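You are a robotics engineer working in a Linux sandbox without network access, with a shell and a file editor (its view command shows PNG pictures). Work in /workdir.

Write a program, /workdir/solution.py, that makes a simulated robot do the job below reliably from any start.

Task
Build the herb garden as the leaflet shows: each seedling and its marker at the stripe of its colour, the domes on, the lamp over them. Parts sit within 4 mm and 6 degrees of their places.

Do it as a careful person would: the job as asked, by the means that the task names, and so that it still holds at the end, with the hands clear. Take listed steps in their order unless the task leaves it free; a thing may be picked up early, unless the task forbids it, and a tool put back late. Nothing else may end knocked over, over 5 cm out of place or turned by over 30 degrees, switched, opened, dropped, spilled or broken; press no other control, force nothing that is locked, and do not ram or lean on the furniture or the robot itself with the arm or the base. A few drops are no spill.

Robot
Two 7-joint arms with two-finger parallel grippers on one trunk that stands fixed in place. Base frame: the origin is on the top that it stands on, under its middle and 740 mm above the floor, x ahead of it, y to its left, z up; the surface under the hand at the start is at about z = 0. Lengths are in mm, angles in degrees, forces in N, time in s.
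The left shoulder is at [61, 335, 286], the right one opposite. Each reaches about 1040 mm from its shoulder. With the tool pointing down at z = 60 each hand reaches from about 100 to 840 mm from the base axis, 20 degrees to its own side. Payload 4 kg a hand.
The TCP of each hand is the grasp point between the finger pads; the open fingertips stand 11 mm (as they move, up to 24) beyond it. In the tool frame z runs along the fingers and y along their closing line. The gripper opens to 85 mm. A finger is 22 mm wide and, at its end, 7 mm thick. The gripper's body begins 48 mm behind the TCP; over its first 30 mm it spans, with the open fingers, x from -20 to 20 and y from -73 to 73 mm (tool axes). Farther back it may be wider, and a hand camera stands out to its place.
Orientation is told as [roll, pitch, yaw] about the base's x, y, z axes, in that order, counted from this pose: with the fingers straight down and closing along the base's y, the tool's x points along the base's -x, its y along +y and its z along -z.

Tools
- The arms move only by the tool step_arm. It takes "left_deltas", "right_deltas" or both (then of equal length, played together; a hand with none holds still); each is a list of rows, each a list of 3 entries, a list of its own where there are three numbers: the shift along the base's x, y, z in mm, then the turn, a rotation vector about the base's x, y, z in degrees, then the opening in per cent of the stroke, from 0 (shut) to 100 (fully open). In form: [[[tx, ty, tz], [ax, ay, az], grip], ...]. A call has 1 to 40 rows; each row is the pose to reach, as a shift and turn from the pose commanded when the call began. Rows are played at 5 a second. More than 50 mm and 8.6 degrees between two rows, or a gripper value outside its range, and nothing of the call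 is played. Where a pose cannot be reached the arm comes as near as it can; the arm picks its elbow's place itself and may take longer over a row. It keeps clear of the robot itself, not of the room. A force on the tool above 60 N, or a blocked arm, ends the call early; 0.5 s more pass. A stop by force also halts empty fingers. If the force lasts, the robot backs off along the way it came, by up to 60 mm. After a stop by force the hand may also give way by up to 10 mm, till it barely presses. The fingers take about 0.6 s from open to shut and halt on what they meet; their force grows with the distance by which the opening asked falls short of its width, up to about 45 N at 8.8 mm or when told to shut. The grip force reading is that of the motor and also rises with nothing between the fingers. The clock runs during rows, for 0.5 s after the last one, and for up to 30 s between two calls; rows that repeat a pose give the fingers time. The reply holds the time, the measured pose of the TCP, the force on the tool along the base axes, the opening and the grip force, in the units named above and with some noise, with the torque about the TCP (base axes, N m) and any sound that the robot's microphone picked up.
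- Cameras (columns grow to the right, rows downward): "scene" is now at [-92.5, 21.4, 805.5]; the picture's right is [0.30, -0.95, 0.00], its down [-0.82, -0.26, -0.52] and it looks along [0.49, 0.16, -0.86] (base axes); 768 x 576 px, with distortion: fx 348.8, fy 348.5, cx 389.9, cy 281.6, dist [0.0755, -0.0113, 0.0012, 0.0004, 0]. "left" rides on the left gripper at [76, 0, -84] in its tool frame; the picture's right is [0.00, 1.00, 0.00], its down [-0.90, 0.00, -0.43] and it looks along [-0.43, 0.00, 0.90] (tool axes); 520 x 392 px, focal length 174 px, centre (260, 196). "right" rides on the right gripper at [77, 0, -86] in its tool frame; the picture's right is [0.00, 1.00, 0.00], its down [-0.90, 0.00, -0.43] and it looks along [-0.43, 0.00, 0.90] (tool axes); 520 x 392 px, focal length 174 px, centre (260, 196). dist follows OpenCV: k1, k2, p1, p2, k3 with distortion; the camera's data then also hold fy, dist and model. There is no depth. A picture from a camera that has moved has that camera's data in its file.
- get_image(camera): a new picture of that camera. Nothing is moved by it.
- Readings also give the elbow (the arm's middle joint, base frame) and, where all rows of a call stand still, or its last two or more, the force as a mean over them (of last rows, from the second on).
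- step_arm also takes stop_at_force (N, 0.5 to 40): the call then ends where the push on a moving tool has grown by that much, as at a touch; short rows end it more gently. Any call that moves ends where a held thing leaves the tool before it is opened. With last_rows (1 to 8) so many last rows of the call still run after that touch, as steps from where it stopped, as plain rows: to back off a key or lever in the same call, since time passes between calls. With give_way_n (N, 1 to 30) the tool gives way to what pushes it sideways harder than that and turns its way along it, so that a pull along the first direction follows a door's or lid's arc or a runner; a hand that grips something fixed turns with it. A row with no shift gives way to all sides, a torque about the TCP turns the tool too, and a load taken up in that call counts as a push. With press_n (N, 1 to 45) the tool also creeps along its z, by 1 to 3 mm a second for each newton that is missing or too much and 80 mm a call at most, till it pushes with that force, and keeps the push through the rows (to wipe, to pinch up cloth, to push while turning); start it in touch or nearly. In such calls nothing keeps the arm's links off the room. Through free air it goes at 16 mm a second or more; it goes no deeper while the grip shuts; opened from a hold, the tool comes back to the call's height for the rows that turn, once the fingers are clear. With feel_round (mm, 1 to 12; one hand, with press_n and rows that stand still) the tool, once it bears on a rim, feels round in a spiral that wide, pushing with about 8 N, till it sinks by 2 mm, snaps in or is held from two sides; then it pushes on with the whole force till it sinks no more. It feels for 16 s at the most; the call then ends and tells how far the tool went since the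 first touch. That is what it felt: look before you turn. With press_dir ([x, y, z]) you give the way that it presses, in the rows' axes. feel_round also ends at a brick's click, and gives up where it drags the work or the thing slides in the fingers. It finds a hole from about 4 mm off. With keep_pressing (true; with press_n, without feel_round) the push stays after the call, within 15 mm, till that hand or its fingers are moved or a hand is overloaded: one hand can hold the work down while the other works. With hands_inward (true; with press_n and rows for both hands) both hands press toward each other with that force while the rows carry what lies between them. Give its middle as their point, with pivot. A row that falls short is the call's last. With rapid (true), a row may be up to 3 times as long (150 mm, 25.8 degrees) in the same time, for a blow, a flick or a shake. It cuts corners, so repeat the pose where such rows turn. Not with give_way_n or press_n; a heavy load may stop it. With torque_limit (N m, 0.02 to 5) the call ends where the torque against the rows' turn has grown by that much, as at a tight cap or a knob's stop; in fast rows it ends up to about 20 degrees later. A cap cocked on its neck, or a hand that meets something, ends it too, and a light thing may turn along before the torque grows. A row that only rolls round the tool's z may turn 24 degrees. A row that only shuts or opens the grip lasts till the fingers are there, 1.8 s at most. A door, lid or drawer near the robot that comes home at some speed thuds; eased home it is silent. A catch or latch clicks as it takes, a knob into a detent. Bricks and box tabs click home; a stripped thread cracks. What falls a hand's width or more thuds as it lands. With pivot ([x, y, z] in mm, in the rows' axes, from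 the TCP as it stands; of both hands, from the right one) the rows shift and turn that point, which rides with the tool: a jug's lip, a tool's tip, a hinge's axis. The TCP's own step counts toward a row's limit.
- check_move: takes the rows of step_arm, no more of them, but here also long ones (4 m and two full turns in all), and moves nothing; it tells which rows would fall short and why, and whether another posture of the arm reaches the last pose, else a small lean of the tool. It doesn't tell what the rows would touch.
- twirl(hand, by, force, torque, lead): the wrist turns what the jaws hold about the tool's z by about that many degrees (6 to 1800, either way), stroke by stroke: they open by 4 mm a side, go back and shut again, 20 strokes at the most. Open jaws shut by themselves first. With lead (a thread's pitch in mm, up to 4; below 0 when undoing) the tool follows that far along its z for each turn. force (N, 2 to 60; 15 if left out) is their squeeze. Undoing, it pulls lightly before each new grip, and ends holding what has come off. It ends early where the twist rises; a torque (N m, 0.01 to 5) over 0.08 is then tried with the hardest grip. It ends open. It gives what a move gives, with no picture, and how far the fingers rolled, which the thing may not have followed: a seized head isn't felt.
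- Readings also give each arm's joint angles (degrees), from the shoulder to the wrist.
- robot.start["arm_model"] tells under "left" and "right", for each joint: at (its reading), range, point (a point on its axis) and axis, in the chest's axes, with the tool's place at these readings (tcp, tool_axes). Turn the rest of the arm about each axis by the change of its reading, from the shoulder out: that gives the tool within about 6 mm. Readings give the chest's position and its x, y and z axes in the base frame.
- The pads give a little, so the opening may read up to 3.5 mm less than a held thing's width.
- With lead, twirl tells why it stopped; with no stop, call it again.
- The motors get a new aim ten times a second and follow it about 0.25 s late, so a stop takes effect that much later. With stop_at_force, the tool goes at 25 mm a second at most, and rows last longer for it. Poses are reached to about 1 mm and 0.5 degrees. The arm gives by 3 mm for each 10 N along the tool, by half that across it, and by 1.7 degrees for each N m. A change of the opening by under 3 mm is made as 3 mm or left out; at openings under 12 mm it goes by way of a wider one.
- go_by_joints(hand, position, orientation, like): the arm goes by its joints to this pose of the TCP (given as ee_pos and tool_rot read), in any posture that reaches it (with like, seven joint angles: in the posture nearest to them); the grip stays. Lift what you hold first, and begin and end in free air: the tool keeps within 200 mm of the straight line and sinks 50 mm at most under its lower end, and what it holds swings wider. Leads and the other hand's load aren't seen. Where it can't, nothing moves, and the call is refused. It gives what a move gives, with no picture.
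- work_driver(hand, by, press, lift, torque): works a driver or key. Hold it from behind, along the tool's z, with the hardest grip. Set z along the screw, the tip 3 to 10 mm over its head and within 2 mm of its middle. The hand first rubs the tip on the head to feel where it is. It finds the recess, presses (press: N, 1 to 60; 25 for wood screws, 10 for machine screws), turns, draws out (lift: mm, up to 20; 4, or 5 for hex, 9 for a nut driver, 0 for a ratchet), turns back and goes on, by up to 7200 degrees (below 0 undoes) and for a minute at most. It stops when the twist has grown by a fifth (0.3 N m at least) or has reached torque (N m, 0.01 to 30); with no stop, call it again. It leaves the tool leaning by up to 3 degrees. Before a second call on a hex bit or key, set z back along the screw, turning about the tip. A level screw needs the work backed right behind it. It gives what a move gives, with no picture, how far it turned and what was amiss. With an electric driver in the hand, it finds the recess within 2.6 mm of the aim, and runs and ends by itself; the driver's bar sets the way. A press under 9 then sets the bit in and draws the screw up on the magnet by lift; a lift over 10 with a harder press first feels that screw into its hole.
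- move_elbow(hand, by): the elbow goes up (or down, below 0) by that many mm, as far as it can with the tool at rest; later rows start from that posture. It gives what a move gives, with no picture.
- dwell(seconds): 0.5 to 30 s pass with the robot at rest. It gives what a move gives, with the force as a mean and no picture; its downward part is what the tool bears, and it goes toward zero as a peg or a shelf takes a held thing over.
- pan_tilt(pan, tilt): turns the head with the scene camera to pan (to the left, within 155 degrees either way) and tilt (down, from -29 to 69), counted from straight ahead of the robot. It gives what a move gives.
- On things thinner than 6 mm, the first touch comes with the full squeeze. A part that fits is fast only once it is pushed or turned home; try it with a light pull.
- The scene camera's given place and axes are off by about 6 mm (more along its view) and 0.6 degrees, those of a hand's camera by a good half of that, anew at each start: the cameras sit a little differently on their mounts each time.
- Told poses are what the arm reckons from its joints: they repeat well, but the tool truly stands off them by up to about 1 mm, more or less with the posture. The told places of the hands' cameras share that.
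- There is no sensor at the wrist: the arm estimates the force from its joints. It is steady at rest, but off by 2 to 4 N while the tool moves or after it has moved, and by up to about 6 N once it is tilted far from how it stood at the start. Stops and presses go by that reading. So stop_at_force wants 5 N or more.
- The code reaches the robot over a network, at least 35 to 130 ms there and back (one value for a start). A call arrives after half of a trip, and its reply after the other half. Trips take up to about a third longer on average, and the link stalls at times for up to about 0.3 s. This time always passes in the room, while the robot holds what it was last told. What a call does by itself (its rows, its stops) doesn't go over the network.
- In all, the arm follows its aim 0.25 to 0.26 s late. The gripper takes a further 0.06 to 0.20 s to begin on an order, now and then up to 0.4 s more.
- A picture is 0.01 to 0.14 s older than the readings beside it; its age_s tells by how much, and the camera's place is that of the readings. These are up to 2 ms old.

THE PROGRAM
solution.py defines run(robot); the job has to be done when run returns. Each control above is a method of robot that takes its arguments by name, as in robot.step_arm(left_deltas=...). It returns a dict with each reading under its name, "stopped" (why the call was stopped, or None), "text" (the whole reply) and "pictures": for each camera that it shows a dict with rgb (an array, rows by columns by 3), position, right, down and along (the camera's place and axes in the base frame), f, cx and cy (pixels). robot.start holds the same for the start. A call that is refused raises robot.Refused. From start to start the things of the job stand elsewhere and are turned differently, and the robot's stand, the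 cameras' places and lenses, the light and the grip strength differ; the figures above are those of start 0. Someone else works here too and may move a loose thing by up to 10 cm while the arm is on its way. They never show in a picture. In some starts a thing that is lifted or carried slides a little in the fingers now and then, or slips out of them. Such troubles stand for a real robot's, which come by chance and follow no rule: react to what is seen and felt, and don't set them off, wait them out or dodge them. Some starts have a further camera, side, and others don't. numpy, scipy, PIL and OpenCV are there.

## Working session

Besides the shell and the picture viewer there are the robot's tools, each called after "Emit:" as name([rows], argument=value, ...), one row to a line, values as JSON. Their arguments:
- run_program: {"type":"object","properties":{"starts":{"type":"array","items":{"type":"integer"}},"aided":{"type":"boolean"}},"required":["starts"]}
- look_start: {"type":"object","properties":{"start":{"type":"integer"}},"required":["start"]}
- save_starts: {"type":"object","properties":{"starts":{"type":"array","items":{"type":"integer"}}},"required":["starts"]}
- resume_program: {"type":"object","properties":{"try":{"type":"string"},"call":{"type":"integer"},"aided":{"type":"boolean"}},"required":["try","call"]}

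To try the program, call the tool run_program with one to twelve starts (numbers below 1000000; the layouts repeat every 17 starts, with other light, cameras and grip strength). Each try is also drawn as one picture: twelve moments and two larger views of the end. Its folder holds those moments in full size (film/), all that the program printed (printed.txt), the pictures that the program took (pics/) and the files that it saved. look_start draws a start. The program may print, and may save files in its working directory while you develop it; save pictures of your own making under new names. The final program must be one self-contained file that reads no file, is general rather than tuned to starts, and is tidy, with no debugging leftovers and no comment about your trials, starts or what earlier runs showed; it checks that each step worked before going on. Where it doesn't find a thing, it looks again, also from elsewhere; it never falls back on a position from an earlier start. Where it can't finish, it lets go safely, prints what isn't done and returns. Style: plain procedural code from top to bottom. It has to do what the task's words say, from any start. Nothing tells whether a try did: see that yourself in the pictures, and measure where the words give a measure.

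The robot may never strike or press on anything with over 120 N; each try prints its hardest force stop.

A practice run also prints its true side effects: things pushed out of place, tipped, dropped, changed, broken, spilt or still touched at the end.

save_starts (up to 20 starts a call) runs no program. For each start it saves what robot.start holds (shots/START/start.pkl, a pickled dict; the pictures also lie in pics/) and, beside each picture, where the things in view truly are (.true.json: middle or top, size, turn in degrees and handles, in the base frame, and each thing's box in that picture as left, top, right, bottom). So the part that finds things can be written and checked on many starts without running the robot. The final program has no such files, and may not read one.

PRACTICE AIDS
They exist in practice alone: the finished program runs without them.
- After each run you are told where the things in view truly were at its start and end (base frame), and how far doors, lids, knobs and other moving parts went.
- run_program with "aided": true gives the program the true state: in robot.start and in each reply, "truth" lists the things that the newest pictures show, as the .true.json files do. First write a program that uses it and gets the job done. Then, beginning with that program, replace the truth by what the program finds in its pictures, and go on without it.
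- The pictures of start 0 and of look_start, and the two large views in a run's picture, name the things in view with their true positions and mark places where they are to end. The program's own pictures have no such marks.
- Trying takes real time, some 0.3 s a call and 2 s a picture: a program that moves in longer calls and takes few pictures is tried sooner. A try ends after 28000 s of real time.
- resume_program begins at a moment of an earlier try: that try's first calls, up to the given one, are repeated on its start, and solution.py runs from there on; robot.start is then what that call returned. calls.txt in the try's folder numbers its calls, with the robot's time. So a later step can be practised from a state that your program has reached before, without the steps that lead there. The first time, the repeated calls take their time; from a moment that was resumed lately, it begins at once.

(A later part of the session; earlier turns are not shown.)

Emit:
run_program(starts=[200,201,202,203,204,205,206,207,208,209,210,215])

```text
start 200: the program ran to its end; ended at 1124 s after 594 calls; force stops 0; side effects: none; picture: runs/030_start200/film.png
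truly, at the start (base frame, mm): herb garden tank middle [296.0, 95.0, 31.0], turned -97.0 degrees; water level float middle [613.0, 478.0, 37.0], turned 8.0 degrees; planting deck middle [296.0, 477.0, 11.0], turned -113.0 degrees; wick pot middle [153.0, -240.0, 26.0], turned 14.0 degrees; basil seedling middle [335.0, -211.0, 40.0], turned 84.0 degrees; basil marker middle [480.0, 292.0, 33.0], turned -84.0 degrees; seedling dome middle [463.0, -121.0, 30.0], turned 73.0 degrees; wick pot middle [313.0, -123.0, 26.0], turned -56.0 degrees; thyme seedling middle [424.0, -265.0, 40.0], turned -67.0 degrees; thyme marker middle [470.0, 395.0, 33.0], turned -84.0 degrees; seedling dome middle [570.0, -249.0, 30.0], turned -82.0 degrees; wick pot middle [518.0, -404.0, 26.0], turned 24.0 degrees; chives seedling middle [489.0, -42.0, 40.0], turned 69.0 degrees; chives marker middle [475.0, 343.0, 33.0], turned -84.0 degrees; seedling dome middle [344.0, -398.0, 30.0], turned -139.0 degrees; lamp post middle [465.0, 445.0, 101.0], turned -84.0 degrees
truly, at the end (base frame, mm): herb garden tank middle [296.0, 96.0, 31.0], turned -97.0 degrees; water level float middle [306.0, -25.0, 45.0], turned -109.0 degrees; planting deck middle [283.0, 98.0, 63.0], turned -97.0 degrees; wick pot middle [296.0, 96.0, 46.0], turned 28.0 degrees; basil seedling middle [305.0, 175.0, 64.0], turned 125.0 degrees; basil marker middle [251.0, 183.0, 61.0], turned -97.0 degrees; seedling dome middle [305.0, 175.0, 91.0], turned 95.0 degrees; wick pot middle [304.0, 176.0, 46.0], turned -31.0 degrees; thyme seedling middle [296.0, 95.0, 64.0], turned -22.0 degrees; thyme marker middle [242.0, 102.0, 61.0], turned -97.0 degrees; seedling dome middle [287.0, 18.0, 91.0], turned -29.0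 degrees; wick pot middle [286.0, 18.0, 46.0], turned 84.0 degrees; chives seedling middle [287.0, 17.0, 64.0], turned 100.0 degrees; chives marker middle [233.0, 24.0, 61.0], turned -97.0 degrees; seedling dome middle [297.0, 96.0, 91.0], turned -94.0 degrees; lamp post middle [356.0, 89.0, 115.0], turned -97.0 degrees
float: it has slipped out of the fingers
float: the fingers met something on the way down
float: the fingers met something on the way down
float: the left hand did not arrive: it is held up
float: the fingers met something on the way down
float: the fingers met something on the way down
The herb garden is built.
== end t 1124 wall 2117

start 201: the program ran to its end; ended at 790 s after 464 calls; force stops 0; side effects: none; picture: runs/030_start201/film.png
truly, at the start (base frame, mm): herb garden tank middle [291.0, -133.0, 31.0], turned -89.0 degrees; water level float middle [86.0, 178.0, 37.0], turned -119.0 degrees; planting deck middle [263.0, 180.0, 11.0], turned -89.0 degrees; wick pot middle [99.0, -41.0, 26.0], turned 24.0 degrees; basil seedling middle [237.0, -380.0, 40.0], turned -12.0 degrees; basil marker middle [405.0, 168.0, 33.0], turned -105.0 degrees; seedling dome middle [424.0, -274.0, 30.0], turned 106.0 degrees; wick pot middle [627.0, -463.0, 26.0], turned -158.0 degrees; thyme seedling middle [308.0, -419.0, 40.0], turned -145.0 degrees; thyme marker middle [432.0, 268.0, 33.0], turned -105.0 degrees; seedling dome middle [456.0, -376.0, 30.0], turned -83.0 degrees; wick pot middle [78.0, -185.0, 26.0], turned -78.0 degrees; chives seedling middle [320.0, -347.0, 40.0], turned 131.0 degrees; chives marker middle [418.0, 218.0, 33.0], turned -105.0 degrees; seedling dome middle [372.0, -562.0, 30.0], turned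 39.0 degrees; lamp post middle [445.0, 317.0, 101.0], turned -105.0 degrees
truly, at the end (base frame, mm): herb garden tank middle [291.0, -133.0, 31.0], turned -89.0 degrees; water level float middle [316.0, -251.0, 45.0], turned -171.0 degrees; planting deck middle [279.0, -132.0, 63.0], turned -89.0 degrees; wick pot middle [292.0, -212.0, 46.0], turned 0.0 degrees; basil seedling middle [290.0, -52.0, 64.0], turned 58.0 degrees; basil marker middle [236.0, -53.0, 61.0], turned -90.0 degrees; seedling dome middle [290.0, -52.0, 91.0], turned 151.0 degrees; wick pot middle [291.0, -131.0, 46.0], turned -43.0 degrees; thyme seedling middle [292.0, -132.0, 64.0], turned -91.0 degrees; thyme marker middle [237.0, -132.0, 61.0], turned -89.0 degrees; seedling dome middle [291.0, -131.0, 91.0], turned -37.0 degrees; wick pot middle [290.0, -52.0, 46.0], turned -45.0 degrees; chives seedling middle [292.0, -212.0, 64.0], turned 156.0 degrees; chives marker middle [238.0, -213.0, 61.0], turned -90.0 degrees; seedling dome middle [292.0, -212.0, 91.0], turned 102.0 degrees; lamp post middle [352.0, -132.0, 115.0], turned -179.0 degrees
pot 1: it has slipped out of the fingers
post: the left hand did not arrive: it is held up
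The herb garden is built.
== end t 790 wall 1557

start 202: the program ran to its end; ended at 702 s after 425 calls; force stops 0; side effects: none; picture: runs/030_start202/film.png
truly, at the start (base frame, mm): herb garden tank middle [308.0, 84.0, 31.0], turned -93.0 degrees; water level float middle [556.0, 310.0, 37.0], turned -122.0 degrees; planting deck middle [204.0, 404.0, 11.0], turned 82.0 degrees; wick pot middle [165.0, -383.0, 26.0], turned 33.0 degrees; basil seedling middle [243.0, -223.0, 40.0], turned 17.0 degrees; basil marker middle [402.0, 332.0, 33.0], turned -105.0 degrees; seedling dome middle [513.0, -76.0, 30.0], turned -69.0 degrees; wick pot middle [96.0, -16.0, 26.0], turned 171.0 degrees; thyme seedling middle [337.0, -270.0, 40.0], turned 137.0 degrees; thyme marker middle [428.0, 433.0, 33.0], turned -105.0 degrees; seedling dome middle [353.0, -154.0, 30.0], turned 38.0 degrees; wick pot middle [351.0, -371.0, 26.0], turned 161.0 degrees; chives seedling middle [433.0, -54.0, 40.0], turned -85.0 degrees; chives marker middle [415.0, 382.0, 33.0], turned -105.0 degrees; seedling dome middle [481.0, -276.0, 30.0], turned -14.0 degrees; lamp post middle [440.0, 481.0, 101.0], turned -105.0 degrees
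truly, at the end (base frame, mm): herb garden tank middle [308.0, 85.0, 31.0], turned -93.0 degrees; water level float middle [327.0, -34.0, 45.0], turned -167.0 degrees; planting deck middle [296.0, 86.0, 63.0], turned -93.0 degrees; wick pot middle [309.0, 85.0, 46.0], turned -2.0 degrees; basil seedling middle [311.0, 166.0, 64.0], turned 49.0 degrees; basil marker middle [258.0, 168.0, 61.0], turned -93.0 degrees; seedling dome middle [312.0, 166.0, 91.0], turned -55.0 degrees; wick pot middle [305.0, 5.0, 46.0], turned 138.0 degrees; thyme seedling middle [308.0, 86.0, 64.0], turned -176.0 degrees; thyme marker middle [255.0, 87.0, 61.0], turned -93.0 degrees; seedling dome middle [308.0, 86.0, 91.0], turned 74.0 degrees; wick pot middle [311.0, 166.0, 46.0], turned -130.0 degrees; chives seedling middle [304.0, 6.0, 64.0], turned -69.0 degrees; chives marker middle [251.0, 8.0, 61.0], turned -93.0 degrees; seedling dome middle [304.0, 6.0, 91.0], turned 30.0 degrees; lamp post middle [368.0, 82.0, 115.0], turned 177.0 degrees
dome 1: the fingers did not get hold of it
The herb garden is built.
== end t 702 wall 1362

start 203: the program ran to its end; ended at 707 s after 415 calls; force stops 0; side effects: none; picture: runs/030_start203/film.png
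truly, at the start (base frame, mm): herb garden tank middle [290.0, -194.0, 31.0], turned -80.0 degrees; water level float middle [531.0, 8.0, 37.0], turned 80.0 degrees; planting deck middle [211.0, 118.0, 11.0], turned -45.0 degrees; wick pot middle [248.0, -436.0, 26.0], turned 5.0 degrees; basil seedling middle [341.0, -515.0, 40.0], turned -31.0 degrees; basil marker middle [452.0, 72.0, 33.0], turned -89.0 degrees; seedling dome middle [535.0, -374.0, 30.0], turned -99.0 degrees; wick pot middle [598.0, -509.0, 26.0], turned -147.0 degrees; thyme seedling middle [496.0, -612.0, 40.0], turned -77.0 degrees; thyme marker middle [450.0, 176.0, 33.0], turned -89.0 degrees; seedling dome middle [482.0, -539.0, 30.0], turned -92.0 degrees; wick pot middle [200.0, -572.0, 26.0], turned -31.0 degrees; chives seedling middle [446.0, -383.0, 40.0], turned 107.0 degrees; chives marker middle [451.0, 124.0, 33.0], turned -89.0 degrees; seedling dome middle [574.0, -682.0, 30.0], turned 97.0 degrees; lamp post middle [449.0, 226.0, 101.0], turned -89.0 degrees
truly, at the end (base frame, mm): herb garden tank middle [290.0, -194.0, 31.0], turned -80.0 degrees; water level float middle [333.0, -306.0, 45.0], turned 53.0 degrees; planting deck middle [277.0, -195.0, 63.0], turned -80.0 degrees; wick pot middle [274.0, -114.0, 46.0], turned 78.0 degrees; basil seedling middle [274.0, -114.0, 64.0], turned 55.0 degrees; basil marker middle [221.0, -125.0, 61.0], turned 101.0 degrees; seedling dome middle [289.0, -193.0, 91.0], turned -67.0 degrees; wick pot middle [288.0, -193.0, 46.0], turned -178.0 degrees; thyme seedling middle [288.0, -193.0, 64.0], turned -11.0 degrees; thyme marker middle [236.0, -202.0, 61.0], turned 100.0 degrees; seedling dome middle [273.0, -115.0, 91.0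], turned -18.0 degrees; wick pot middle [303.0, -272.0, 46.0], turned 20.0 degrees; chives seedling middle [303.0, -272.0, 64.0], turned 116.0 degrees; chives marker middle [249.0, -281.0, 61.0], turned -80.0 degrees; seedling dome middle [304.0, -272.0, 91.0], turned -147.0 degrees; lamp post middle [349.0, -183.0, 115.0], turned -170.0 degrees
The herb garden is built.
== end t 707 wall 1405

start 204: the program ran to its end; ended at 706 s after 437 calls; force stops 0; side effects: none; picture: runs/030_start204/film.png
truly, at the start (base frame, mm): herb garden tank middle [329.0, 195.0, 31.0], turned -85.0 degrees; water level float middle [375.0, 372.0, 37.0], turned 75.0 degrees; planting deck middle [162.0, 507.0, 11.0], turned 168.0 degrees; wick pot middle [335.0, -16.0, 26.0], turned -165.0 degrees; basil seedling middle [281.0, -123.0, 40.0], turned -97.0 degrees; basil marker middle [475.0, 458.0, 33.0], turned -99.0 degrees; seedling dome middle [500.0, 11.0, 30.0], turned 72.0 degrees; wick pot middle [154.0, -2.0, 26.0], turned -74.0 degrees; thyme seedling middle [372.0, -147.0, 40.0], turned -106.0 degrees; thyme marker middle [490.0, 561.0, 33.0], turned -99.0 degrees; seedling dome middle [464.0, -124.0, 30.0], turned 57.0 degrees; wick pot middle [310.0, -288.0, 26.0], turned 147.0 degrees; chives seedling middle [405.0, -19.0, 40.0], turned 175.0 degrees; chives marker middle [483.0, 510.0, 33.0], turned -99.0 degrees; seedling dome middle [575.0, -165.0, 30.0], turned 86.0 degrees; lamp post middle [498.0, 610.0, 101.0], turned -99.0 degrees
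truly, at the end (base frame, mm): herb garden tank middle [329.0, 195.0, 31.0], turned -85.0 degrees; water level float middle [364.0, 80.0, 45.0], turned 28.0 degrees; planting deck middle [316.0, 195.0, 63.0], turned -85.0 degrees; wick pot middle [327.0, 195.0, 46.0], turned -142.0 degrees; basil seedling middle [319.0, 276.0, 64.0], turned -41.0 degrees; basil marker middle [267.0, 270.0, 61.0], turned -84.0 degrees; seedling dome middle [500.0, 11.0, 30.0], turned 72.0 degrees; wick pot middle [320.0, 275.0, 46.0], turned -11.0 degrees; thyme seedling middle [328.0, 195.0, 64.0], turned -83.0 degrees; thyme marker middle [274.0, 190.0, 61.0], turned -85.0 degrees; seedling dome middle [427.0, 99.0, 33.0], turned 134.0 degrees; wick pot middle [336.0, 116.0, 46.0], turned 108.0 degrees; chives seedling middle [335.0, 116.0, 64.0], turned -176.0 degrees; chives marker middle [281.0, 111.0, 61.0], turned -85.0 degrees; seedling dome middle [575.0, -165.0, 30.0], turned 86.0 degrees; lamp post middle [498.0, 610.0, 101.0], turned -99.0 degrees
dome 1: it has slipped out of the fingers
dome 1: no hand can take it to its place
dome 1: the fingers did not get hold of it
dome 1: the fingers did not get hold of it
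dome 1: the fingers did not get hold of it
dome 1: the fingers did not get hold of it
dome 1: the fingers did not get hold of it
dome 1: the fingers did not get hold of it
dome 1: the fingers did not get hold of it
dome 1: the fingers did not get hold of it
The herb garden is not finished: not done: dome 1, dome 2, dome 3, post, lamp
== end t 706 wall 1246

start 205: the program ran to its end; ended at 725 s after 420 calls; force stops 0; side effects: none; picture: runs/030_start205/film.png
truly, at the start (base frame, mm): herb garden tank middle [264.0, -56.0, 31.0], turned -104.0 degrees; water level float middle [487.0, 355.0, 37.0], turned 94.0 degrees; planting deck middle [200.0, 274.0, 11.0], turned -96.0 degrees; wick pot middle [215.0, -367.0, 26.0], turned -67.0 degrees; basil seedling middle [285.0, -283.0, 40.0], turned -118.0 degrees; basil marker middle [353.0, 212.0, 33.0], turned -117.0 degrees; seedling dome middle [456.0, -214.0, 30.0], turned -97.0 degrees; wick pot middle [586.0, -346.0, 26.0], turned 109.0 degrees; thyme seedling middle [328.0, -396.0, 40.0], turned -28.0 degrees; thyme marker middle [401.0, 305.0, 33.0], turned -117.0 degrees; seedling dome middle [438.0, -328.0, 30.0], turned -83.0 degrees; wick pot middle [554.0, -464.0, 26.0], turned 124.0 degrees; chives seedling middle [353.0, -274.0, 40.0], turned -18.0 degrees; chives marker middle [377.0, 259.0, 33.0], turned -117.0 degrees; seedling dome middle [312.0, -522.0, 30.0], turned -121.0 degrees; lamp post middle [423.0, 349.0, 101.0], turned -117.0 degrees
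truly, at the end (base frame, mm): herb garden tank middle [263.0, -56.0, 31.0], turned -105.0 degrees; water level float middle [257.0, -176.0, 45.0], turned -130.0 degrees; planting deck middle [251.0, -52.0, 63.0], turned -105.0 degrees; wick pot middle [283.0, 23.0, 46.0], turned -61.0 degrees; basil seedling middle [283.0, 23.0, 64.0], turned -105.0 degrees; basil marker middle [231.0, 36.0, 61.0], turned -104.0 degrees; seedling dome middle [263.0, -54.0, 91.0], turned -55.0 degrees; wick pot middle [243.0, -133.0, 46.0], turned 162.0 degrees; thyme seedling middle [263.0, -54.0, 64.0], turned 36.0 degrees; thyme marker middle [211.0, -41.0, 61.0], turned -104.0 degrees; seedling dome middle [283.0, 24.0, 91.0], turned -30.0 degrees; wick pot middle [264.0, -55.0, 46.0], turned -176.0 degrees; chives seedling middle [242.0, -132.0, 64.0], turned 17.0 degrees; chives marker middle [191.0, -119.0, 61.0], turned -105.0 degrees; seedling dome middle [243.0, -132.0, 91.0], turned -30.0 degrees; lamp post middle [322.0, -70.0, 115.0], turned 165.0 degrees
The herb garden is built.
== end t 725 wall 1382

start 206: the program ran to its end; ended at 1070 s after 618 calls; force stops 0; side effects: none; picture: runs/030_start206/film.png
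truly, at the start (base frame, mm): herb garden tank middle [190.0, 157.0, 31.0], turned 169.0 degrees; water level float middle [313.0, 23.0, 37.0], turned -166.0 degrees; planting deck middle [144.0, 460.0, 11.0], turned 6.0 degrees; wick pot middle [202.0, -428.0, 26.0], turned -103.0 degrees; basil seedling middle [353.0, -194.0, 40.0], turned -103.0 degrees; basil marker middle [493.0, 345.0, 33.0], turned -118.0 degrees; seedling dome middle [365.0, -100.0, 30.0], turned -72.0 degrees; wick pot middle [216.0, -86.0, 26.0], turned 147.0 degrees; thyme seedling middle [195.0, -211.0, 40.0], turned -118.0 degrees; thyme marker middle [543.0, 436.0, 33.0], turned -118.0 degrees; seedling dome middle [551.0, -216.0, 30.0], turned -108.0 degrees; wick pot middle [516.0, -415.0, 26.0], turned 127.0 degrees; chives seedling middle [119.0, -2.0, 40.0], turned 159.0 degrees; chives marker middle [518.0, 391.0, 33.0], turned -118.0 degrees; seedling dome middle [425.0, -313.0, 30.0], turned 169.0 degrees; lamp post middle [566.0, 480.0, 101.0], turned -118.0 degrees
truly, at the end (base frame, mm): herb garden tank middle [190.0, 157.0, 31.0], turned 169.0 degrees; water level float middle [69.0, 156.0, 45.0], turned 16.0 degrees; planting deck middle [192.0, 170.0, 63.0], turned 169.0 degrees; wick pot middle [112.0, 175.0, 46.0], turned -108.0 degrees; basil seedling middle [269.0, 144.0, 64.0], turned -62.0 degrees; basil marker middle [280.0, 197.0, 61.0], turned -11.0 degrees; seedling dome middle [268.0, 143.0, 91.0], turned -56.0 degrees; wick pot middle [269.0, 144.0, 46.0], turned -178.0 degrees; thyme seedling middle [190.0, 159.0, 64.0], turned 165.0 degrees; thyme marker middle [200.0, 212.0, 61.0], turned -11.0 degrees; seedling dome middle [190.0, 159.0, 91.0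], turned -54.0 degrees; wick pot middle [190.0, 158.0, 46.0], turned -146.0 degrees; chives seedling middle [113.0, 174.0, 64.0], turned 162.0 degrees; chives marker middle [123.0, 227.0, 61.0], turned -11.0 degrees; seedling dome middle [113.0, 174.0, 91.0], turned 42.0 degrees; lamp post middle [179.0, 98.0, 115.0], turned 169.0 degrees
float: row 1 steps farther than a row can; nothing moved
deck: the tank is not where it was
dome 3: it has slipped out of the fingers
dome 3: no hand can take it to its place
The herb garden is built.
== end t 1070 wall 2178

start 207: the program ran to its end; ended at 703 s after 413 calls; force stops 0; side effects: none; picture: runs/030_start207/film.png
truly, at the start (base frame, mm): herb garden tank middle [300.0, -220.0, 31.0], turned 67.0 degrees; water level float middle [480.0, -36.0, 37.0], turned -169.0 degrees; planting deck middle [240.0, 153.0, 11.0], turned -34.0 degrees; wick pot middle [212.0, -454.0, 26.0], turned 44.0 degrees; basil seedling middle [305.0, -490.0, 40.0], turned -180.0 degrees; basil marker middle [446.0, 44.0, 33.0], turned -104.0 degrees; seedling dome middle [480.0, -407.0, 30.0], turned 62.0 degrees; wick pot middle [251.0, -575.0, 26.0], turned -155.0 degrees; thyme seedling middle [390.0, -583.0, 40.0], turned 53.0 degrees; thyme marker middle [471.0, 145.0, 33.0], turned -104.0 degrees; seedling dome middle [536.0, -552.0, 30.0], turned 32.0 degrees; wick pot middle [275.0, -707.0, 26.0], turned 101.0 degrees; chives seedling middle [317.0, -429.0, 40.0], turned -16.0 degrees; chives marker middle [459.0, 95.0, 33.0], turned -104.0 degrees; seedling dome middle [519.0, -715.0, 30.0], turned -163.0 degrees; lamp post middle [484.0, 194.0, 101.0], turned -104.0 degrees
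truly, at the end (base frame, mm): herb garden tank middle [300.0, -220.0, 31.0], turned 67.0 degrees; water level float middle [324.0, -101.0, 45.0], turned -170.0 degrees; planting deck middle [312.0, -226.0, 63.0], turned 67.0 degrees; wick pot middle [271.0, -295.0, 46.0], turned 91.0 degrees; basil seedling middle [270.0, -294.0, 64.0], turned 175.0 degrees; basil marker middle [320.0, -317.0, 61.0], turned 67.0 degrees; seedling dome middle [302.0, -221.0, 91.0], turned 99.0 degrees; wick pot middle [333.0, -148.0, 46.0], turned -62.0 degrees; thyme seedling middle [301.0, -221.0, 64.0], turned 116.0 degrees; thyme marker middle [351.0, -242.0, 61.0], turned 67.0 degrees; seedling dome middle [272.0, -295.0, 91.0], turned -176.0 degrees; wick pot middle [301.0, -222.0, 46.0], turned -174.0 degrees; chives seedling middle [333.0, -148.0, 64.0], turned 42.0 degrees; chives marker middle [383.0, -168.0, 61.0], turned -113.0 degrees; seedling dome middle [332.0, -147.0, 91.0], turned -86.0 degrees; lamp post middle [245.0, -196.0, 115.0], turned 157.0 degrees
The herb garden is built.
== end t 703 wall 1371

start 208: the program ran to its end; ended at 664 s after 409 calls; force stops 0; side effects: none; picture: runs/030_start208/film.png
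truly, at the start (base frame, mm): herb garden tank middle [327.0, -23.0, 31.0], turned -90.0 degrees; water level float middle [159.0, 59.0, 37.0], turned -168.0 degrees; planting deck middle [301.0, 350.0, 11.0], turned 109.0 degrees; wick pot middle [184.0, -118.0, 26.0], turned -97.0 degrees; basil seedling middle [371.0, -363.0, 40.0], turned 142.0 degrees; basil marker middle [511.0, 150.0, 33.0], turned -88.0 degrees; seedling dome middle [490.0, -263.0, 30.0], turned -100.0 degrees; wick pot middle [270.0, -287.0, 26.0], turned -116.0 degrees; thyme seedling middle [287.0, -550.0, 40.0], turned 92.0 degrees; thyme marker middle [507.0, 254.0, 33.0], turned -88.0 degrees; seedling dome middle [651.0, -350.0, 30.0], turned 3.0 degrees; wick pot middle [306.0, -461.0, 26.0], turned 48.0 degrees; chives seedling middle [389.0, -211.0, 40.0], turned 180.0 degrees; chives marker middle [509.0, 202.0, 33.0], turned -88.0 degrees; seedling dome middle [594.0, -457.0, 30.0], turned -10.0 degrees; lamp post middle [505.0, 304.0, 101.0], turned -88.0 degrees
truly, at the end (base frame, mm): herb garden tank middle [327.0, -23.0, 31.0], turned -90.0 degrees; water level float middle [351.0, -142.0, 45.0], turned 146.0 degrees; planting deck middle [315.0, -23.0, 63.0], turned -90.0 degrees; wick pot middle [327.0, -23.0, 46.0], turned -84.0 degrees; basil seedling middle [327.0, 57.0, 64.0], turned -164.0 degrees; basil marker middle [272.0, 57.0, 61.0], turned -90.0 degrees; seedling dome middle [326.0, 57.0, 91.0], turned -60.0 degrees; wick pot middle [326.0, 57.0, 46.0], turned -84.0 degrees; thyme seedling middle [327.0, -23.0, 64.0], turned -174.0 degrees; thyme marker middle [272.0, -23.0, 61.0], turned -90.0 degrees; seedling dome middle [328.0, -103.0, 91.0],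 turned 45.0 degrees; wick pot middle [327.0, -103.0, 46.0], turned 119.0 degrees; chives seedling middle [327.0, -102.0, 64.0], turned -161.0 degrees; chives marker middle [273.0, -104.0, 61.0], turned -90.0 degrees; seedling dome middle [326.0, -23.0, 91.0], turned 58.0 degrees; lamp post middle [387.0, -23.0, 115.0], turned -90.0 degrees
The herb garden is built.
== end t 664 wall 1333

start 209: the program ran to its end; ended at 706 s after 431 calls; force stops 0; side effects: none; picture: runs/030_start209/film.png
truly, at the start (base frame, mm): herb garden tank middle [237.0, -30.0, 31.0], turned -82.0 degrees; water level float middle [-13.0, 177.0, 37.0], turned -41.0 degrees; planting deck middle [198.0, 281.0, 11.0], turned -92.0 degrees; wick pot middle [360.0, -471.0, 26.0], turned -127.0 degrees; basil seedling middle [211.0, -227.0, 40.0], turned -107.0 degrees; basil marker middle [313.0, 238.0, 33.0], turned -94.0 degrees; seedling dome middle [356.0, -232.0, 30.0], turned 110.0 degrees; wick pot middle [23.0, -427.0, 26.0], turned 83.0 degrees; thyme seedling middle [259.0, -378.0, 40.0], turned 79.0 degrees; thyme marker middle [321.0, 342.0, 33.0], turned -94.0 degrees; seedling dome middle [348.0, -330.0, 30.0], turned -95.0 degrees; wick pot middle [50.0, -204.0, 26.0], turned -77.0 degrees; chives seedling middle [231.0, -310.0, 40.0], turned -53.0 degrees; chives marker middle [317.0, 290.0, 33.0], turned -94.0 degrees; seedling dome middle [472.0, -373.0, 30.0], turned 19.0 degrees; lamp post middle [324.0, 392.0, 101.0], turned -94.0 degrees
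truly, at the end (base frame, mm): herb garden tank middle [237.0, -30.0, 31.0], turned -82.0 degrees; water level float middle [279.0, -144.0, 45.0], turned -84.0 degrees; planting deck middle [224.0, -31.0, 63.0], turned -82.0 degrees; wick pot middle [236.0, -29.0, 46.0], turned -43.0 degrees; basil seedling middle [225.0, 49.0, 64.0], turned -89.0 degrees; basil marker middle [171.0, 42.0, 61.0], turned -82.0 degrees; seedling dome middle [224.0, 50.0, 91.0], turned 166.0 degrees; wick pot middle [247.0, -109.0, 46.0], turned 121.0 degrees; thyme seedling middle [235.0, -30.0, 64.0], turned 130.0 degrees; thyme marker middle [183.0, -38.0, 61.0], turned -82.0 degrees; seedling dome middle [248.0, -108.0, 91.0], turned -49.0 degrees; wick pot middle [224.0, 50.0, 46.0], turned -155.0 degrees; chives seedling middle [247.0, -108.0, 64.0], turned -49.0 degrees; chives marker middle [194.0, -117.0, 61.0], turned -82.0 degrees; seedling dome middle [236.0, -29.0, 91.0], turned 85.0 degrees; lamp post middle [297.0, -21.0, 115.0], turned -172.0 degrees
pot 3: it is no longer where it was
lamp: the fingers met something on the way down
The herb garden is built.
== end t 706 wall 1451

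start 210: the program ran to its end; ended at 658 s after 407 calls; force stops 0; side effects: none; picture: runs/030_start210/film.png
truly, at the start (base frame, mm): herb garden tank middle [345.0, -222.0, 31.0], turned -89.0 degrees; water level float middle [403.0, -13.0, 37.0], turned 151.0 degrees; planting deck middle [195.0, 86.0, 11.0], turned -105.0 degrees; wick pot middle [174.0, -367.0, 26.0], turned 75.0 degrees; basil seedling middle [206.0, -533.0, 40.0], turned 116.0 degrees; basil marker middle [503.0, 22.0, 33.0], turned -79.0 degrees; seedling dome middle [504.0, -332.0, 30.0], turned -100.0 degrees; wick pot middle [458.0, -541.0, 26.0], turned 153.0 degrees; thyme seedling middle [432.0, -652.0, 40.0], turned -64.0 degrees; thyme marker middle [482.0, 124.0, 33.0], turned -79.0 degrees; seedling dome middle [362.0, -524.0, 30.0], turned -71.0 degrees; wick pot middle [357.0, -653.0, 26.0], turned 9.0 degrees; chives seedling middle [344.0, -422.0, 40.0], turned -169.0 degrees; chives marker middle [492.0, 73.0, 33.0], turned -79.0 degrees; seedling dome middle [529.0, -682.0, 30.0], turned -153.0 degrees; lamp post middle [472.0, 173.0, 101.0], turned -79.0 degrees
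truly, at the end (base frame, mm): herb garden tank middle [345.0, -222.0, 31.0], turned -89.0 degrees; water level float middle [371.0, -340.0, 45.0], turned 111.0 degrees; planting deck middle [332.0, -221.0, 63.0], turned -89.0 degrees; wick pot middle [344.0, -221.0, 46.0], turned 95.0 degrees; basil seedling middle [343.0, -141.0, 64.0], turned -159.0 degrees; basil marker middle [289.0, -141.0, 61.0], turned 91.0 degrees; seedling dome middle [344.0, -141.0, 91.0], turned -66.0 degrees; wick pot middle [343.0, -141.0, 46.0], turned -151.0 degrees; thyme seedling middle [345.0, -221.0, 64.0], turned -7.0 degrees; thyme marker middle [290.0, -221.0, 61.0], turned 91.0 degrees; seedling dome middle [346.0, -300.0, 91.0], turned -35.0 degrees; wick pot middle [346.0, -301.0, 46.0], turned 66.0 degrees; chives seedling middle [345.0, -301.0, 64.0], turned -143.0 degrees; chives marker middle [291.0, -301.0, 61.0], turned 91.0 degrees; seedling dome middle [344.0, -220.0, 91.0], turned -93.0 degrees; lamp post middle [405.0, -221.0, 115.0], turned -89.0 degrees
The herb garden is built.
== end t 658 wall 1278

start 215: the program ran to its end; ended at 744 s after 442 calls; force stops 0; side effects: none; picture: runs/030_start215/film.png
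truly, at the start (base frame, mm): herb garden tank middle [223.0, 226.0, 31.0], turned -95.0 degrees; water level float middle [441.0, 357.0, 37.0], turned -112.0 degrees; planting deck middle [103.0, 483.0, 11.0], turned 176.0 degrees; wick pot middle [95.0, 6.0, 26.0], turned -21.0 degrees; basil seedling middle [266.0, -82.0, 40.0], turned 1.0 degrees; basil marker middle [392.0, 499.0, 33.0], turned -89.0 degrees; seedling dome middle [478.0, 14.0, 30.0], turned -6.0 degrees; wick pot middle [60.0, -131.0, 26.0], turned -111.0 degrees; thyme seedling middle [298.0, -272.0, 40.0], turned 135.0 degrees; thyme marker middle [390.0, 603.0, 33.0], turned -89.0 degrees; seedling dome middle [358.0, -153.0, 30.0], turned 42.0 degrees; wick pot middle [180.0, -146.0, 26.0], turned 135.0 degrees; chives seedling middle [387.0, -37.0, 40.0], turned 117.0 degrees; chives marker middle [391.0, 551.0, 33.0], turned -89.0 degrees; seedling dome middle [470.0, -153.0, 30.0], turned -26.0 degrees; lamp post middle [390.0, 653.0, 101.0], turned -89.0 degrees
truly, at the end (base frame, mm): herb garden tank middle [223.0, 226.0, 31.0], turned -95.0 degrees; water level float middle [236.0, 107.0, 45.0], turned -163.0 degrees; planting deck middle [210.0, 229.0, 63.0], turned -95.0 degrees; wick pot middle [222.0, 227.0, 46.0], turned -58.0 degrees; basil seedling middle [230.0, 306.0, 64.0], turned 17.0 degrees; basil marker middle [176.0, 313.0, 61.0], turned 85.0 degrees; seedling dome middle [215.0, 149.0, 91.0], turned 27.0 degrees; wick pot middle [214.0, 148.0, 46.0], turned -125.0 degrees; thyme seedling middle [223.0, 228.0, 64.0], turned 106.0 degrees; thyme marker middle [168.0, 232.0, 61.0], turned -96.0 degrees; seedling dome middle [230.0, 307.0, 91.0], turned 77.0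 degrees; wick pot middle [229.0, 308.0, 46.0], turned 112.0 degrees; chives seedling middle [215.0, 148.0, 64.0], turned 148.0 degrees; chives marker middle [160.0, 152.0, 61.0], turned -96.0 degrees; seedling dome middle [222.0, 229.0, 91.0], turned 11.0 degrees; lamp post middle [283.0, 221.0, 115.0], turned 175.0 degrees
deck: it is not between the fingers
The herb garden is built.
== end t 744 wall 1458
```

```bash
cd /workdir; awk '/^== dome 1 call/{f=1} f' runs/030_start204/log.txt | cut -c1-175 | head -130
```

```text
== dome 1 call 310 t 518 wall 909
    grasp dome 1 c5 left [-48, 607, 41, -30, 0, 0] at [0, 0, 42] w57+16 0.2s
  #311 step l t520 n9 [463.8, -124.7, 125.7] [0.0, 0.0, 101.2] F[-0.5, 0.0, 2.7] w72.5 f0.1 q[45, 50, -8, 64, 6, 67, 26] 
  #312 picture left
    rec dome 1 sp0.8 m0.66 s0.51 n61 d[-0.2, -0.6, -0.3, 0.0, 0.0, -0.0]
    rec dome 1 sp3.0 m0.68 s0.55 n61 d[-0.2, -0.6, -0.7, 0.0, 0.0, -0.0]
    rec dome 1 sp0.8 m0.66 s0.52 n61 d[0.0, -0.2, -0.2, 0.0, 0.0, -0.0]
    rec dome 1 sp3.0 m0.69 s0.56 n61 d[0.0, 0.1, -0.7, 0.0, 0.0, 0.0]
    rec dome 3 sp0.8 m0.93 s0.93 n69 d[0.0, -0.3, -0.7, 0.0, -0.0, -0.0]
  #313 step l t521 n1 [463.5, -124.9, 125.2] [0.1, -0.1, 101.2] F[0.1, -0.5, 2.2] w72.5 f0.0 q[45, 50, -8, 64, 6, 67, 26] 
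  #314 step l t525 n17 [462.6, -125.9, 44.5] [0.1, -0.1, 101.2] F[0.6, 0.0, -0.3] w72.5 f0.1 q[45, 56, -7, 68, 7, 57, 26] 
  #315 picture left
    rec dome 1 sp0.8 m0.72 s0.63 n77 d[0.5, 1.1, -0.7, 0.0, 0.0, -0.0]
    rec dome 1 sp3.0 m0.77 s0.72 n77 d[0.5, 1.4, -1.3, -0.0, 0.0, -0.0]
  #316 step l t526 n2 [463.4, -124.3, 40.9] [0.1, -0.1, 101.2] F[0.3, 0.1, 1.7] w72.5 f0.1 q[45, 56, -7, 68, 7, 57, 26] 
  #317 step l t528 n2 [463.4, -124.3, 40.8] [0.1, -0.1, 101.2] F[0.4, 0.1, 1.8] w54.4 f1.9 q[45, 56, -7, 68, 7, 57, 26] 
  #318 step l t530 n6 [463.5, -124.7, 101.3] [0.1, -0.1, 101.2] F[-0.4, -0.8, 0.6] w54.4 f1.7 q[44, 51, -8, 65, 7, 64, 26] 
  #319 step l t532 n9 [451.5, 68.0, 171.9] [0.1, 0.4, 116.7] F[-0.2, 0.6, -0.1] w54.4 f1.4 q[30, 30, -5, 94, 3, 57, 28] 
  #320 step l t534 n9 [320.1, 275.4, 170.9] [0.1, 0.1, 140.1] F[1.0, 0.1, 0.7] w54.4 f1.3 q[14, 6, 2, 129, 0, 44, 29] 
dome 1: it has slipped out of the fingers
  #321 step l t536 n6 [320.6, 274.9, 230.8] [0.0, 0.0, 140.0] F[-0.6, -0.6, -0.7] w54.4 f1.3 q[14, 0, 2, 122, 0, 58, 28] 
  #322 step l t537 n3 [339.6, 259.1, 227.6] [0.1, -0.1, 140.0] F[-0.3, 1.1, 0.5] w85.3 f0.1 q[15, 3, 1, 119, 0, 58, 26] 
  #323 picture left
    rec dome 1 sp2.0 m0.47 s0.47 n61 d[-1.4, -0.0, 1.6, -2.2, -0.9, 0.0]
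  #324 step l t540 n9 [407.3, 178.9, 227.1] [0.0, -0.2, -155.6] F[0.3, -0.3, 1.1] w85.3 f0.1 q[27, 15, 5, 105, -2, 60, -46] 
  #325 step l t542 n8 [435.6, 124.5, 157.7] [-0.1, -0.2, -120.1] F[0.0, -0.2, 1.0] w85.3 f0.0 q[37, 26, 12, 103, -7, 52, -82] 
  #326 picture left
  #327 step l t547 n9 [332.1, 296.6, 228.2] [0.3, -0.2, -120.1] F[-0.2, -0.2, 0.6] w85.3 f0.0 q[24, 1, 18, 122, 0, 57, -66] 
  #328 picture left
    rec dome 1 sp2.0 m0.53 s0.53 n60 d[-1.9, -0.1, 0.2, 0.1, -0.9, -0.0]
  #329 step l t550 n9 [411.2, 177.1, 228.2] [0.1, 0.0, 175.8] F[-1.0, 0.7, 1.1] w85.3 f0.1 q[28, 15, 6, 105, -2, 61, -17] 
  #330 step l t552 n8 [433.6, 90.0, 171.9] [0.0, -0.1, 140.4] F[-0.5, -0.5, 1.7] w85.3 f0.1 q[32, 26, -1, 99, 1, 55, 6] 
  #331 picture left
    grasp dome 1 no pinch
dome 1: no hand can take it to its place
  #332 step l t556 n6 [433.7, 90.0, 233.2] [0.0, 0.0, 139.9] F[0.0, 0.1, 1.1] w85.3 f0.0 q[31, 22, -2, 93, 1, 65, 7] 
  #333 step l t557 n3 [450.4, 91.6, 226.8] [0.0, -0.1, 139.9] F[1.1, 0.5, 0.3] w85.3 f0.1 q[30, 24, -2, 91, 1, 65, 8] 
  #334 picture left
    rec dome 1 sp2.0 m0.65 s0.65 n35 d[-0.3, -1.2, -0.8, 0.9, 0.2, -0.0]
    grasp dome 1 c3 left [-15, 347, 105, -10, 15, 0] at [1, 1, 44] w57+16 0.2s
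  #335 step l t560 n9 [321.5, 274.3, 159.7] [-0.2, -14.9, 155.3] F[0.7, -1.2, 2.6] w73.3 f0.0 q[18, 18, 4, 119, 2, 58, 10] 
  #336 picture left
    rec deck sp0.8 m0.85 s0.85 n167 d[-0.2, 0.2, 0.1, 0.0, -0.0, 0.0]
    rec deck sp3.0 m0.85 s0.85 n167 d[-0.2, 0.2, 0.2, 0.0, -0.0, 0.0]
    rec dome 1 sp0.8 m0.50 s0.50 n76 d[-0.5, -0.3, -0.1, 0.3, 0.1, -0.0]
    rec deck sp0.8 m0.85 s0.85 n166 d[-0.0, -0.0, 0.1, 0.0, -0.0, 0.0]
    rec deck sp3.0 m0.84 s0.84 n166 d[-0.0, -0.0, 0.2, 0.0, -0.0, -0.0]
  #337 step l t561 n1 [321.6, 274.2, 160.2] [-0.2, -14.6, 155.3] F[-0.2, -1.1, 2.3] w73.3 f0.0 q[18, 18, 4, 119, 2, 58, 10] 
  #338 step l t564 n11 [322.0, 274.7, 108.4] [0.1, -15.0, 155.2] F[0.1, -0.5, 2.6] w73.3 f0.1 q[18, 24, 4, 122, 1, 48, 10] 
  #339 picture left
    rec deck sp0.8 m0.84 s0.84 n109 d[-0.6, -0.1, -0.1, 0.0, -0.0, 0.1]
    rec deck sp3.0 m0.84 s0.84 n109 d[-0.6, -0.2, -0.1, 0.0, 0.0, 0.1]
    rec dome 1 sp0.8 m0.35 s0.35 n83 d[0.0, -0.5, -0.1, 0.2, 0.1, -0.0]
  #340 step l t565 n2 [321.8, 274.4, 104.9] [0.1, -15.0, 155.2] F[0.5, 0.0, 1.7] w73.3 f0.1 q[18, 25, 4, 123, 1, 48, 10] 
  #341 step l t566 n2 [321.7, 274.4, 104.8] [0.1, -15.0, 155.2] F[0.6, 0.2, 1.8] w53.1 f0.0 q[18, 25, 4, 123, 1, 48, 10] 
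  #342 step l t567 n2 [321.7, 274.4, 104.8] [0.1, -15.0, 155.2] F[0.5, 0.1, 1.7] w53.1 f0.1 q[18, 25, 4, 123, 1, 48, 10] 
  #343 step l t568 n2 [321.7, 274.4, 104.8] [0.1, -15.0, 155.2] F[0.4, 0.0, 1.7] w73.3 f0.1 q[18, 25, 4, 123, 1, 48, 10] 
dome 1: the fingers did not get hold of it
  #344 step l t570 n6 [321.7, 274.1, 165.0] [0.1, -14.9, 155.2] F[1.0, -0.7, 1.8] w73.3 f0.1 q[18, 17, 4, 118, 2, 59, 10] 
  #345 step l t573 n6 [339.2, 186.9, 227.5] [0.0, -0.1, 160.0] F[-1.1, 0.2, 1.6] w85.3 f0.1 q[26, 7, -1, 116, 0, 58, -7] 
  #346 picture left
    rec deck sp0.8 m0.92 s0.92 n220 d[0.3, -0.1, 0.2, 0.0, -0.0, -0.0]
    rec deck sp3.0 m0.92 s0.92 n220 d[0.4, -0.1, 0.3, 0.0, -0.0, -0.0]
    rec deck sp6.0 m0.80 s0.80 n194 d[3.0, 1.1, 0.3, 0.0, -0.0, -0.1]
    rec deck sp3.0 m0.93 s0.93 n256 d[-0.5, -0.0, -0.1, 0.0, -0.0, 0.2]
    rec deck sp6.0 m0.54 s0.54 n293 d[-8.0, -1.6, 0.2, 0.0, -0.0, 2.3]
    rec deck sp3.0 m0.52 s0.52 n206 d[0.7, 0.1, 0.2, 0.0, 0.0, -0.2]
    rec deck sp6.0 m0.63 s0.63 n221 d[-1.2, -0.3, -0.1, 0.0, 0.0, 0.1]
    rec deck sp3.0 m0.65 s0.65 n196 d[0.3, -0.1, 0.2, 0.0, 0.0, -0.1]
    grasp dome 1 c5 left [4, 295, 105, 62, 15, 0] at [-1, 1, 44] w57+16 0.1s
  #347 step l t576 n8 [316.1, 263.6, 227.1] [0.1, -10.2, -143.1] F[0.7, -0.6, 1.4] w73.3 f0.0 q[16, 5, 11, 118, -9, 64, -38] 
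  #348 step l t579 n7 [320.7, 275.7, 160.5] [0.1, -15.1, -114.8] F[1.0, -1.2, 0.1] w73.3 f0.1 q[12, 12, 19, 128, -22, 51, -43] 
  #349 picture left
    rec deck sp0.8 m0.91 s0.91 n205 d[-0.3, -0.4, -0.3, 0.1, 0.0, -0.0]
    rec dome 1 sp0.8 m0.44 s0.44 n76 d[-0.3, 0.1, -0.1, -0.1, 0.4, 0.0]
    rec deck sp0.8 m0.90 s0.90 n183 d[-0.0, -0.3, -0.5, 0.1, -0.0, -0.0]
    rec lamp sp0.8 m0.77 s0.77 n136 d[-0.6, -0.6, -0.6, -0.0, 0.0, -0.1]
    rec lamp sp3.0 m0.79 s0.79 n136 d[-0.3, -1.2, -1.3, -0.0, 0.1, -0.1]
  #350 step l t580 n1 [320.4, 275.6, 160.2] [0.0, -15.1, -114.8] F[0.9, -0.9, 0.4] w73.3 f0.0 q[12, 12, 19, 128, -22, 51, -43] 
  #351 step l t583 n11 [320.7, 274.8, 108.2] [-0.4, -14.7, -114.7] F[0.3, -0.4, 1.0] w73.3 f0.0 q[10, 20, 16, 132, -28, 41, -36] 
  #352 picture left
    rec deck sp0.8 m0.91 s0.91 n97 d[-0.0, -0.3, -0.0, 0.1, 0.0, -0.0]
    rec dome 1 sp0.8 m0.36 s0.36 n83 d[-0.3, 0.7, -0.5, -0.3, 0.1, 0.0]
  #353 step l t584 n2 [320.9, 275.5, 105.1] [-0.3, -14.8, -114.7] F[0.0, -1.1, 0.8] w73.3 f0.1 q[9, 20, 16, 132, -28, 40, -35] 
  #354 step l t586 n2 [320.8, 275.6, 105.0] [0.0, -15.1, -114.8] F[-0.9, -1.3, 0.2] w53.1 f0.1 q[9, 20, 16, 132, -29, 40, -34] 
  #355 step l t586 n2 [320.9, 275.6, 105.0] [0.0, -15.1, -114.8] F[-0.9, -1.3, 0.5] w53.1 f0.0 q[9, 20, 16, 132, -29, 40, -34] 
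  #356 step l t588 n2 [320.9, 275.6, 105.0] [0.0, -15.1, -114.8] F[-0.7, -1.4, 0.4] w73.3 f0.0 q[9, 20, 16, 132, -29, 40, -34] 
dome 1: the fingers did not get hold of it
  #357 step l t590 n6 [320.7, 275.7, 164.8] [0.1, -15.0, -114.9] F[0.9, -0.3, 0.9] w73.3 f0.1 q[12, 12, 18, 127, -21, 52, -44] 
  #358 step l t592 n6 [326.7, 215.6, 227.4] [-0.1, 0.2, -120.1] F[0.0, 0.0, 0.0] w85.3 f0.1 q[30, 3, 7, 119, 0, 58, -83] 
  #359 picture left
    rec deck sp0.8 m0.93 s0.93 n267 d[0.4, 0.9, -0.1, 0.0, -0.0, 0.1]
    rec deck sp3.0 m0.93 s0.93 n267 d[0.4, 0.9, -0.2, -0.0, -0.0, 0.1]
    rec deck sp6.0 m0.83 s0.83 n187 d[2.4, 1.0, -0.1, -0.0, -0.0, 0.0]
    rec deck sp3.0 m0.93 s0.93 n267 d[-0.1, 0.0, -0.1, -0.0, -0.0, 0.0]
    rec deck sp6.0 m0.53 s0.53 n246 d[-0.6, 2.2, 0.1, 0.0, -0.0, 0.1]
    rec deck sp3.0 m0.59 s0.59 n267 d[0.0, -0.4, -0.0, 0.0, 0.0, 0.0]
    rec deck sp6.0 m0.65 s0.65 n234 d[0.8, -2.7, -0.3, 0.0, -0.0, 0.0]
    rec deck sp3.0 m0.63 s0.63 n242 d[-0.0, -0.1, -0.1, 0.0, -0.0, 0.0]
    grasp dome 1 c5 left [-27, 300, 105, 122, -15, 0] at [2, 0, 44] w57+16 0.2s
  #360 step l t596 n9 [319.7, 273.7, 159.9] [-0.1, 15.1, -85.1] F[0.5, 1.0, 1.1] w73.3 f0.0 q[34, 13, 8, 126, 15, 50, -131] 
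  #361 picture left
    rec deck sp0.8 m0.96 s0.96 n128 d[-0.0, -0.5, -0.1, 0.0, -0.0, -0.0]
    rec dome 1 sp0.8 m0.39 s0.39 n56 d[-0.2, -0.7, -0.0, 0.0, 0.3, -0.0]
  #362 step l t597 n1 [320.0, 272.9, 159.6] [0.0, 15.0, -85.1] F[0.0, 2.0, 0.6] w73.3 f0.0 q[34, 13, 8, 126, 15, 50, -131] 
  #363 step l t600 n11 [319.4, 273.2, 108.7] [-0.1, 15.1, -85.1] F[0.4, 0.9, 1.2] w73.3 f0.1 q[34, 20, 9, 130, 16, 38, -134] 
  #364 picture left
    rec deck sp0.8 m0.87 s0.87 n85 d[-0.1, -0.1, 0.0, 0.0, 0.0, 0.0]
    rec dome 1 sp0.8 m0.34 s0.34 n67 d[-0.8, -0.7, 0.1, 0.5, -0.2, 0.0]
  #365 step l t601 n2 [320.2, 272.8, 104.9] [-0.1, 15.0, -84.6] F[0.8, 1.5, 2.4] w73.3 f0.1 q[34, 21, 9, 131, 16, 38, -134] 
  #366 step l t603 n2 [320.1, 272.8, 104.8] [-0.1, 15.0, -84.6] F[0.7, 1.6, 2.4] w53.1 f0.1 q[34, 21, 9, 131, 16, 38, -134] 
  #367 step l t604 n2 [320.1, 272.8, 104.8] [-0.1, 15.0, -84.6] F[0.8, 1.6, 2.4] w53.1 f0.0 q[34, 21, 9, 131, 16, 38, -134] 
  #368 step l t605 n2 [320.1, 272.8, 104.8] [-0.1, 15.0, -84.6] F[0.7, 1.7, 2.3] w73.3 f0.0 q[34, 21, 9, 131, 16, 38, -134] 
dome 1: the fingers did not get hold of it
  #369 step l t607 n6 [319.6, 272.9, 165.1] [0.0, 15.0, -84.6] F[-0.7, -0.1, 0.0] w73.3 f0.2 q[34, 12, 8, 126, 14, 51, -131] 
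  #370 step l t608 n6 [311.1, 218.2, 227.6] [0.0, 0.0, -80.3] F[0.6, 0.6, 0.3] w85.3 f0.2 q[32, 1, 8, 121, 0, 57, -123] 
  #371 picture left
    rec deck sp0.8 m0.94 s0.94 n242 d[0.1, 0.3, -0.2, 0.0, -0.0, 0.0]
    rec deck sp3.0 m0.94 s0.94 n242 d[0.1, 0.3, -0.3, 0.0, -0.0, 0.0]
    rec deck sp6.0 m0.95 s0.95 n244 d[-0.4, -0.2, -0.3, 0.0, -0.0, 0.0]
    rec deck sp3.0 m0.94 s0.94 n244 d[-0.0, -0.0, -0.0, 0.0, -0.0, -0.0]
    rec deck sp6.0 m0.56 s0.56 n201 d[1.7, 0.5, -0.4, 0.0, -0.0, 0.1]
    rec deck sp3.0 m0.61 s0.61 n227 d[-0.0, -0.2, -0.2, 0.0, -0.0, -0.1]
    rec deck sp6.0 m0.47 s0.47 n207 d[-2.0, -0.5, -0.4, 0.0, 0.0, 0.0]
    rec deck sp3.0 m0.55 s0.55 n241 d[-0.1, -0.0, 0.1, 0.0, 0.0, 0.0]
    grasp dome 1 c7 left [4, 295, 105, -118, -15, 0] at [-1, 1, 44] w57+16 0.2s
  #372 step l t613 n11 [364.1, 274.0, 227.1] [0.0, 5.7, -161.8] F[0.4, -1.6, 0.5] w73.3 f0.0 q[23, 2, 11, 121, 3, 52, -33] 
  #373 step l t616 n11 [376.9, 260.5, 227.6] [0.1, 11.5, 117.0] F[-0.4, -0.2, 0.2] w73.3 f0.1 q[12, 4, 10, 120, -14, 51, 69] 
  #374 step l t618 n10 [320.3, 276.1, 159.5] [0.1, 15.1, 65.3] F[0.3, 0.6, 1.2] w73.3 f0.0 q[7, 12, 13, 127, -20, 50, 135] 
  #375 picture left
```

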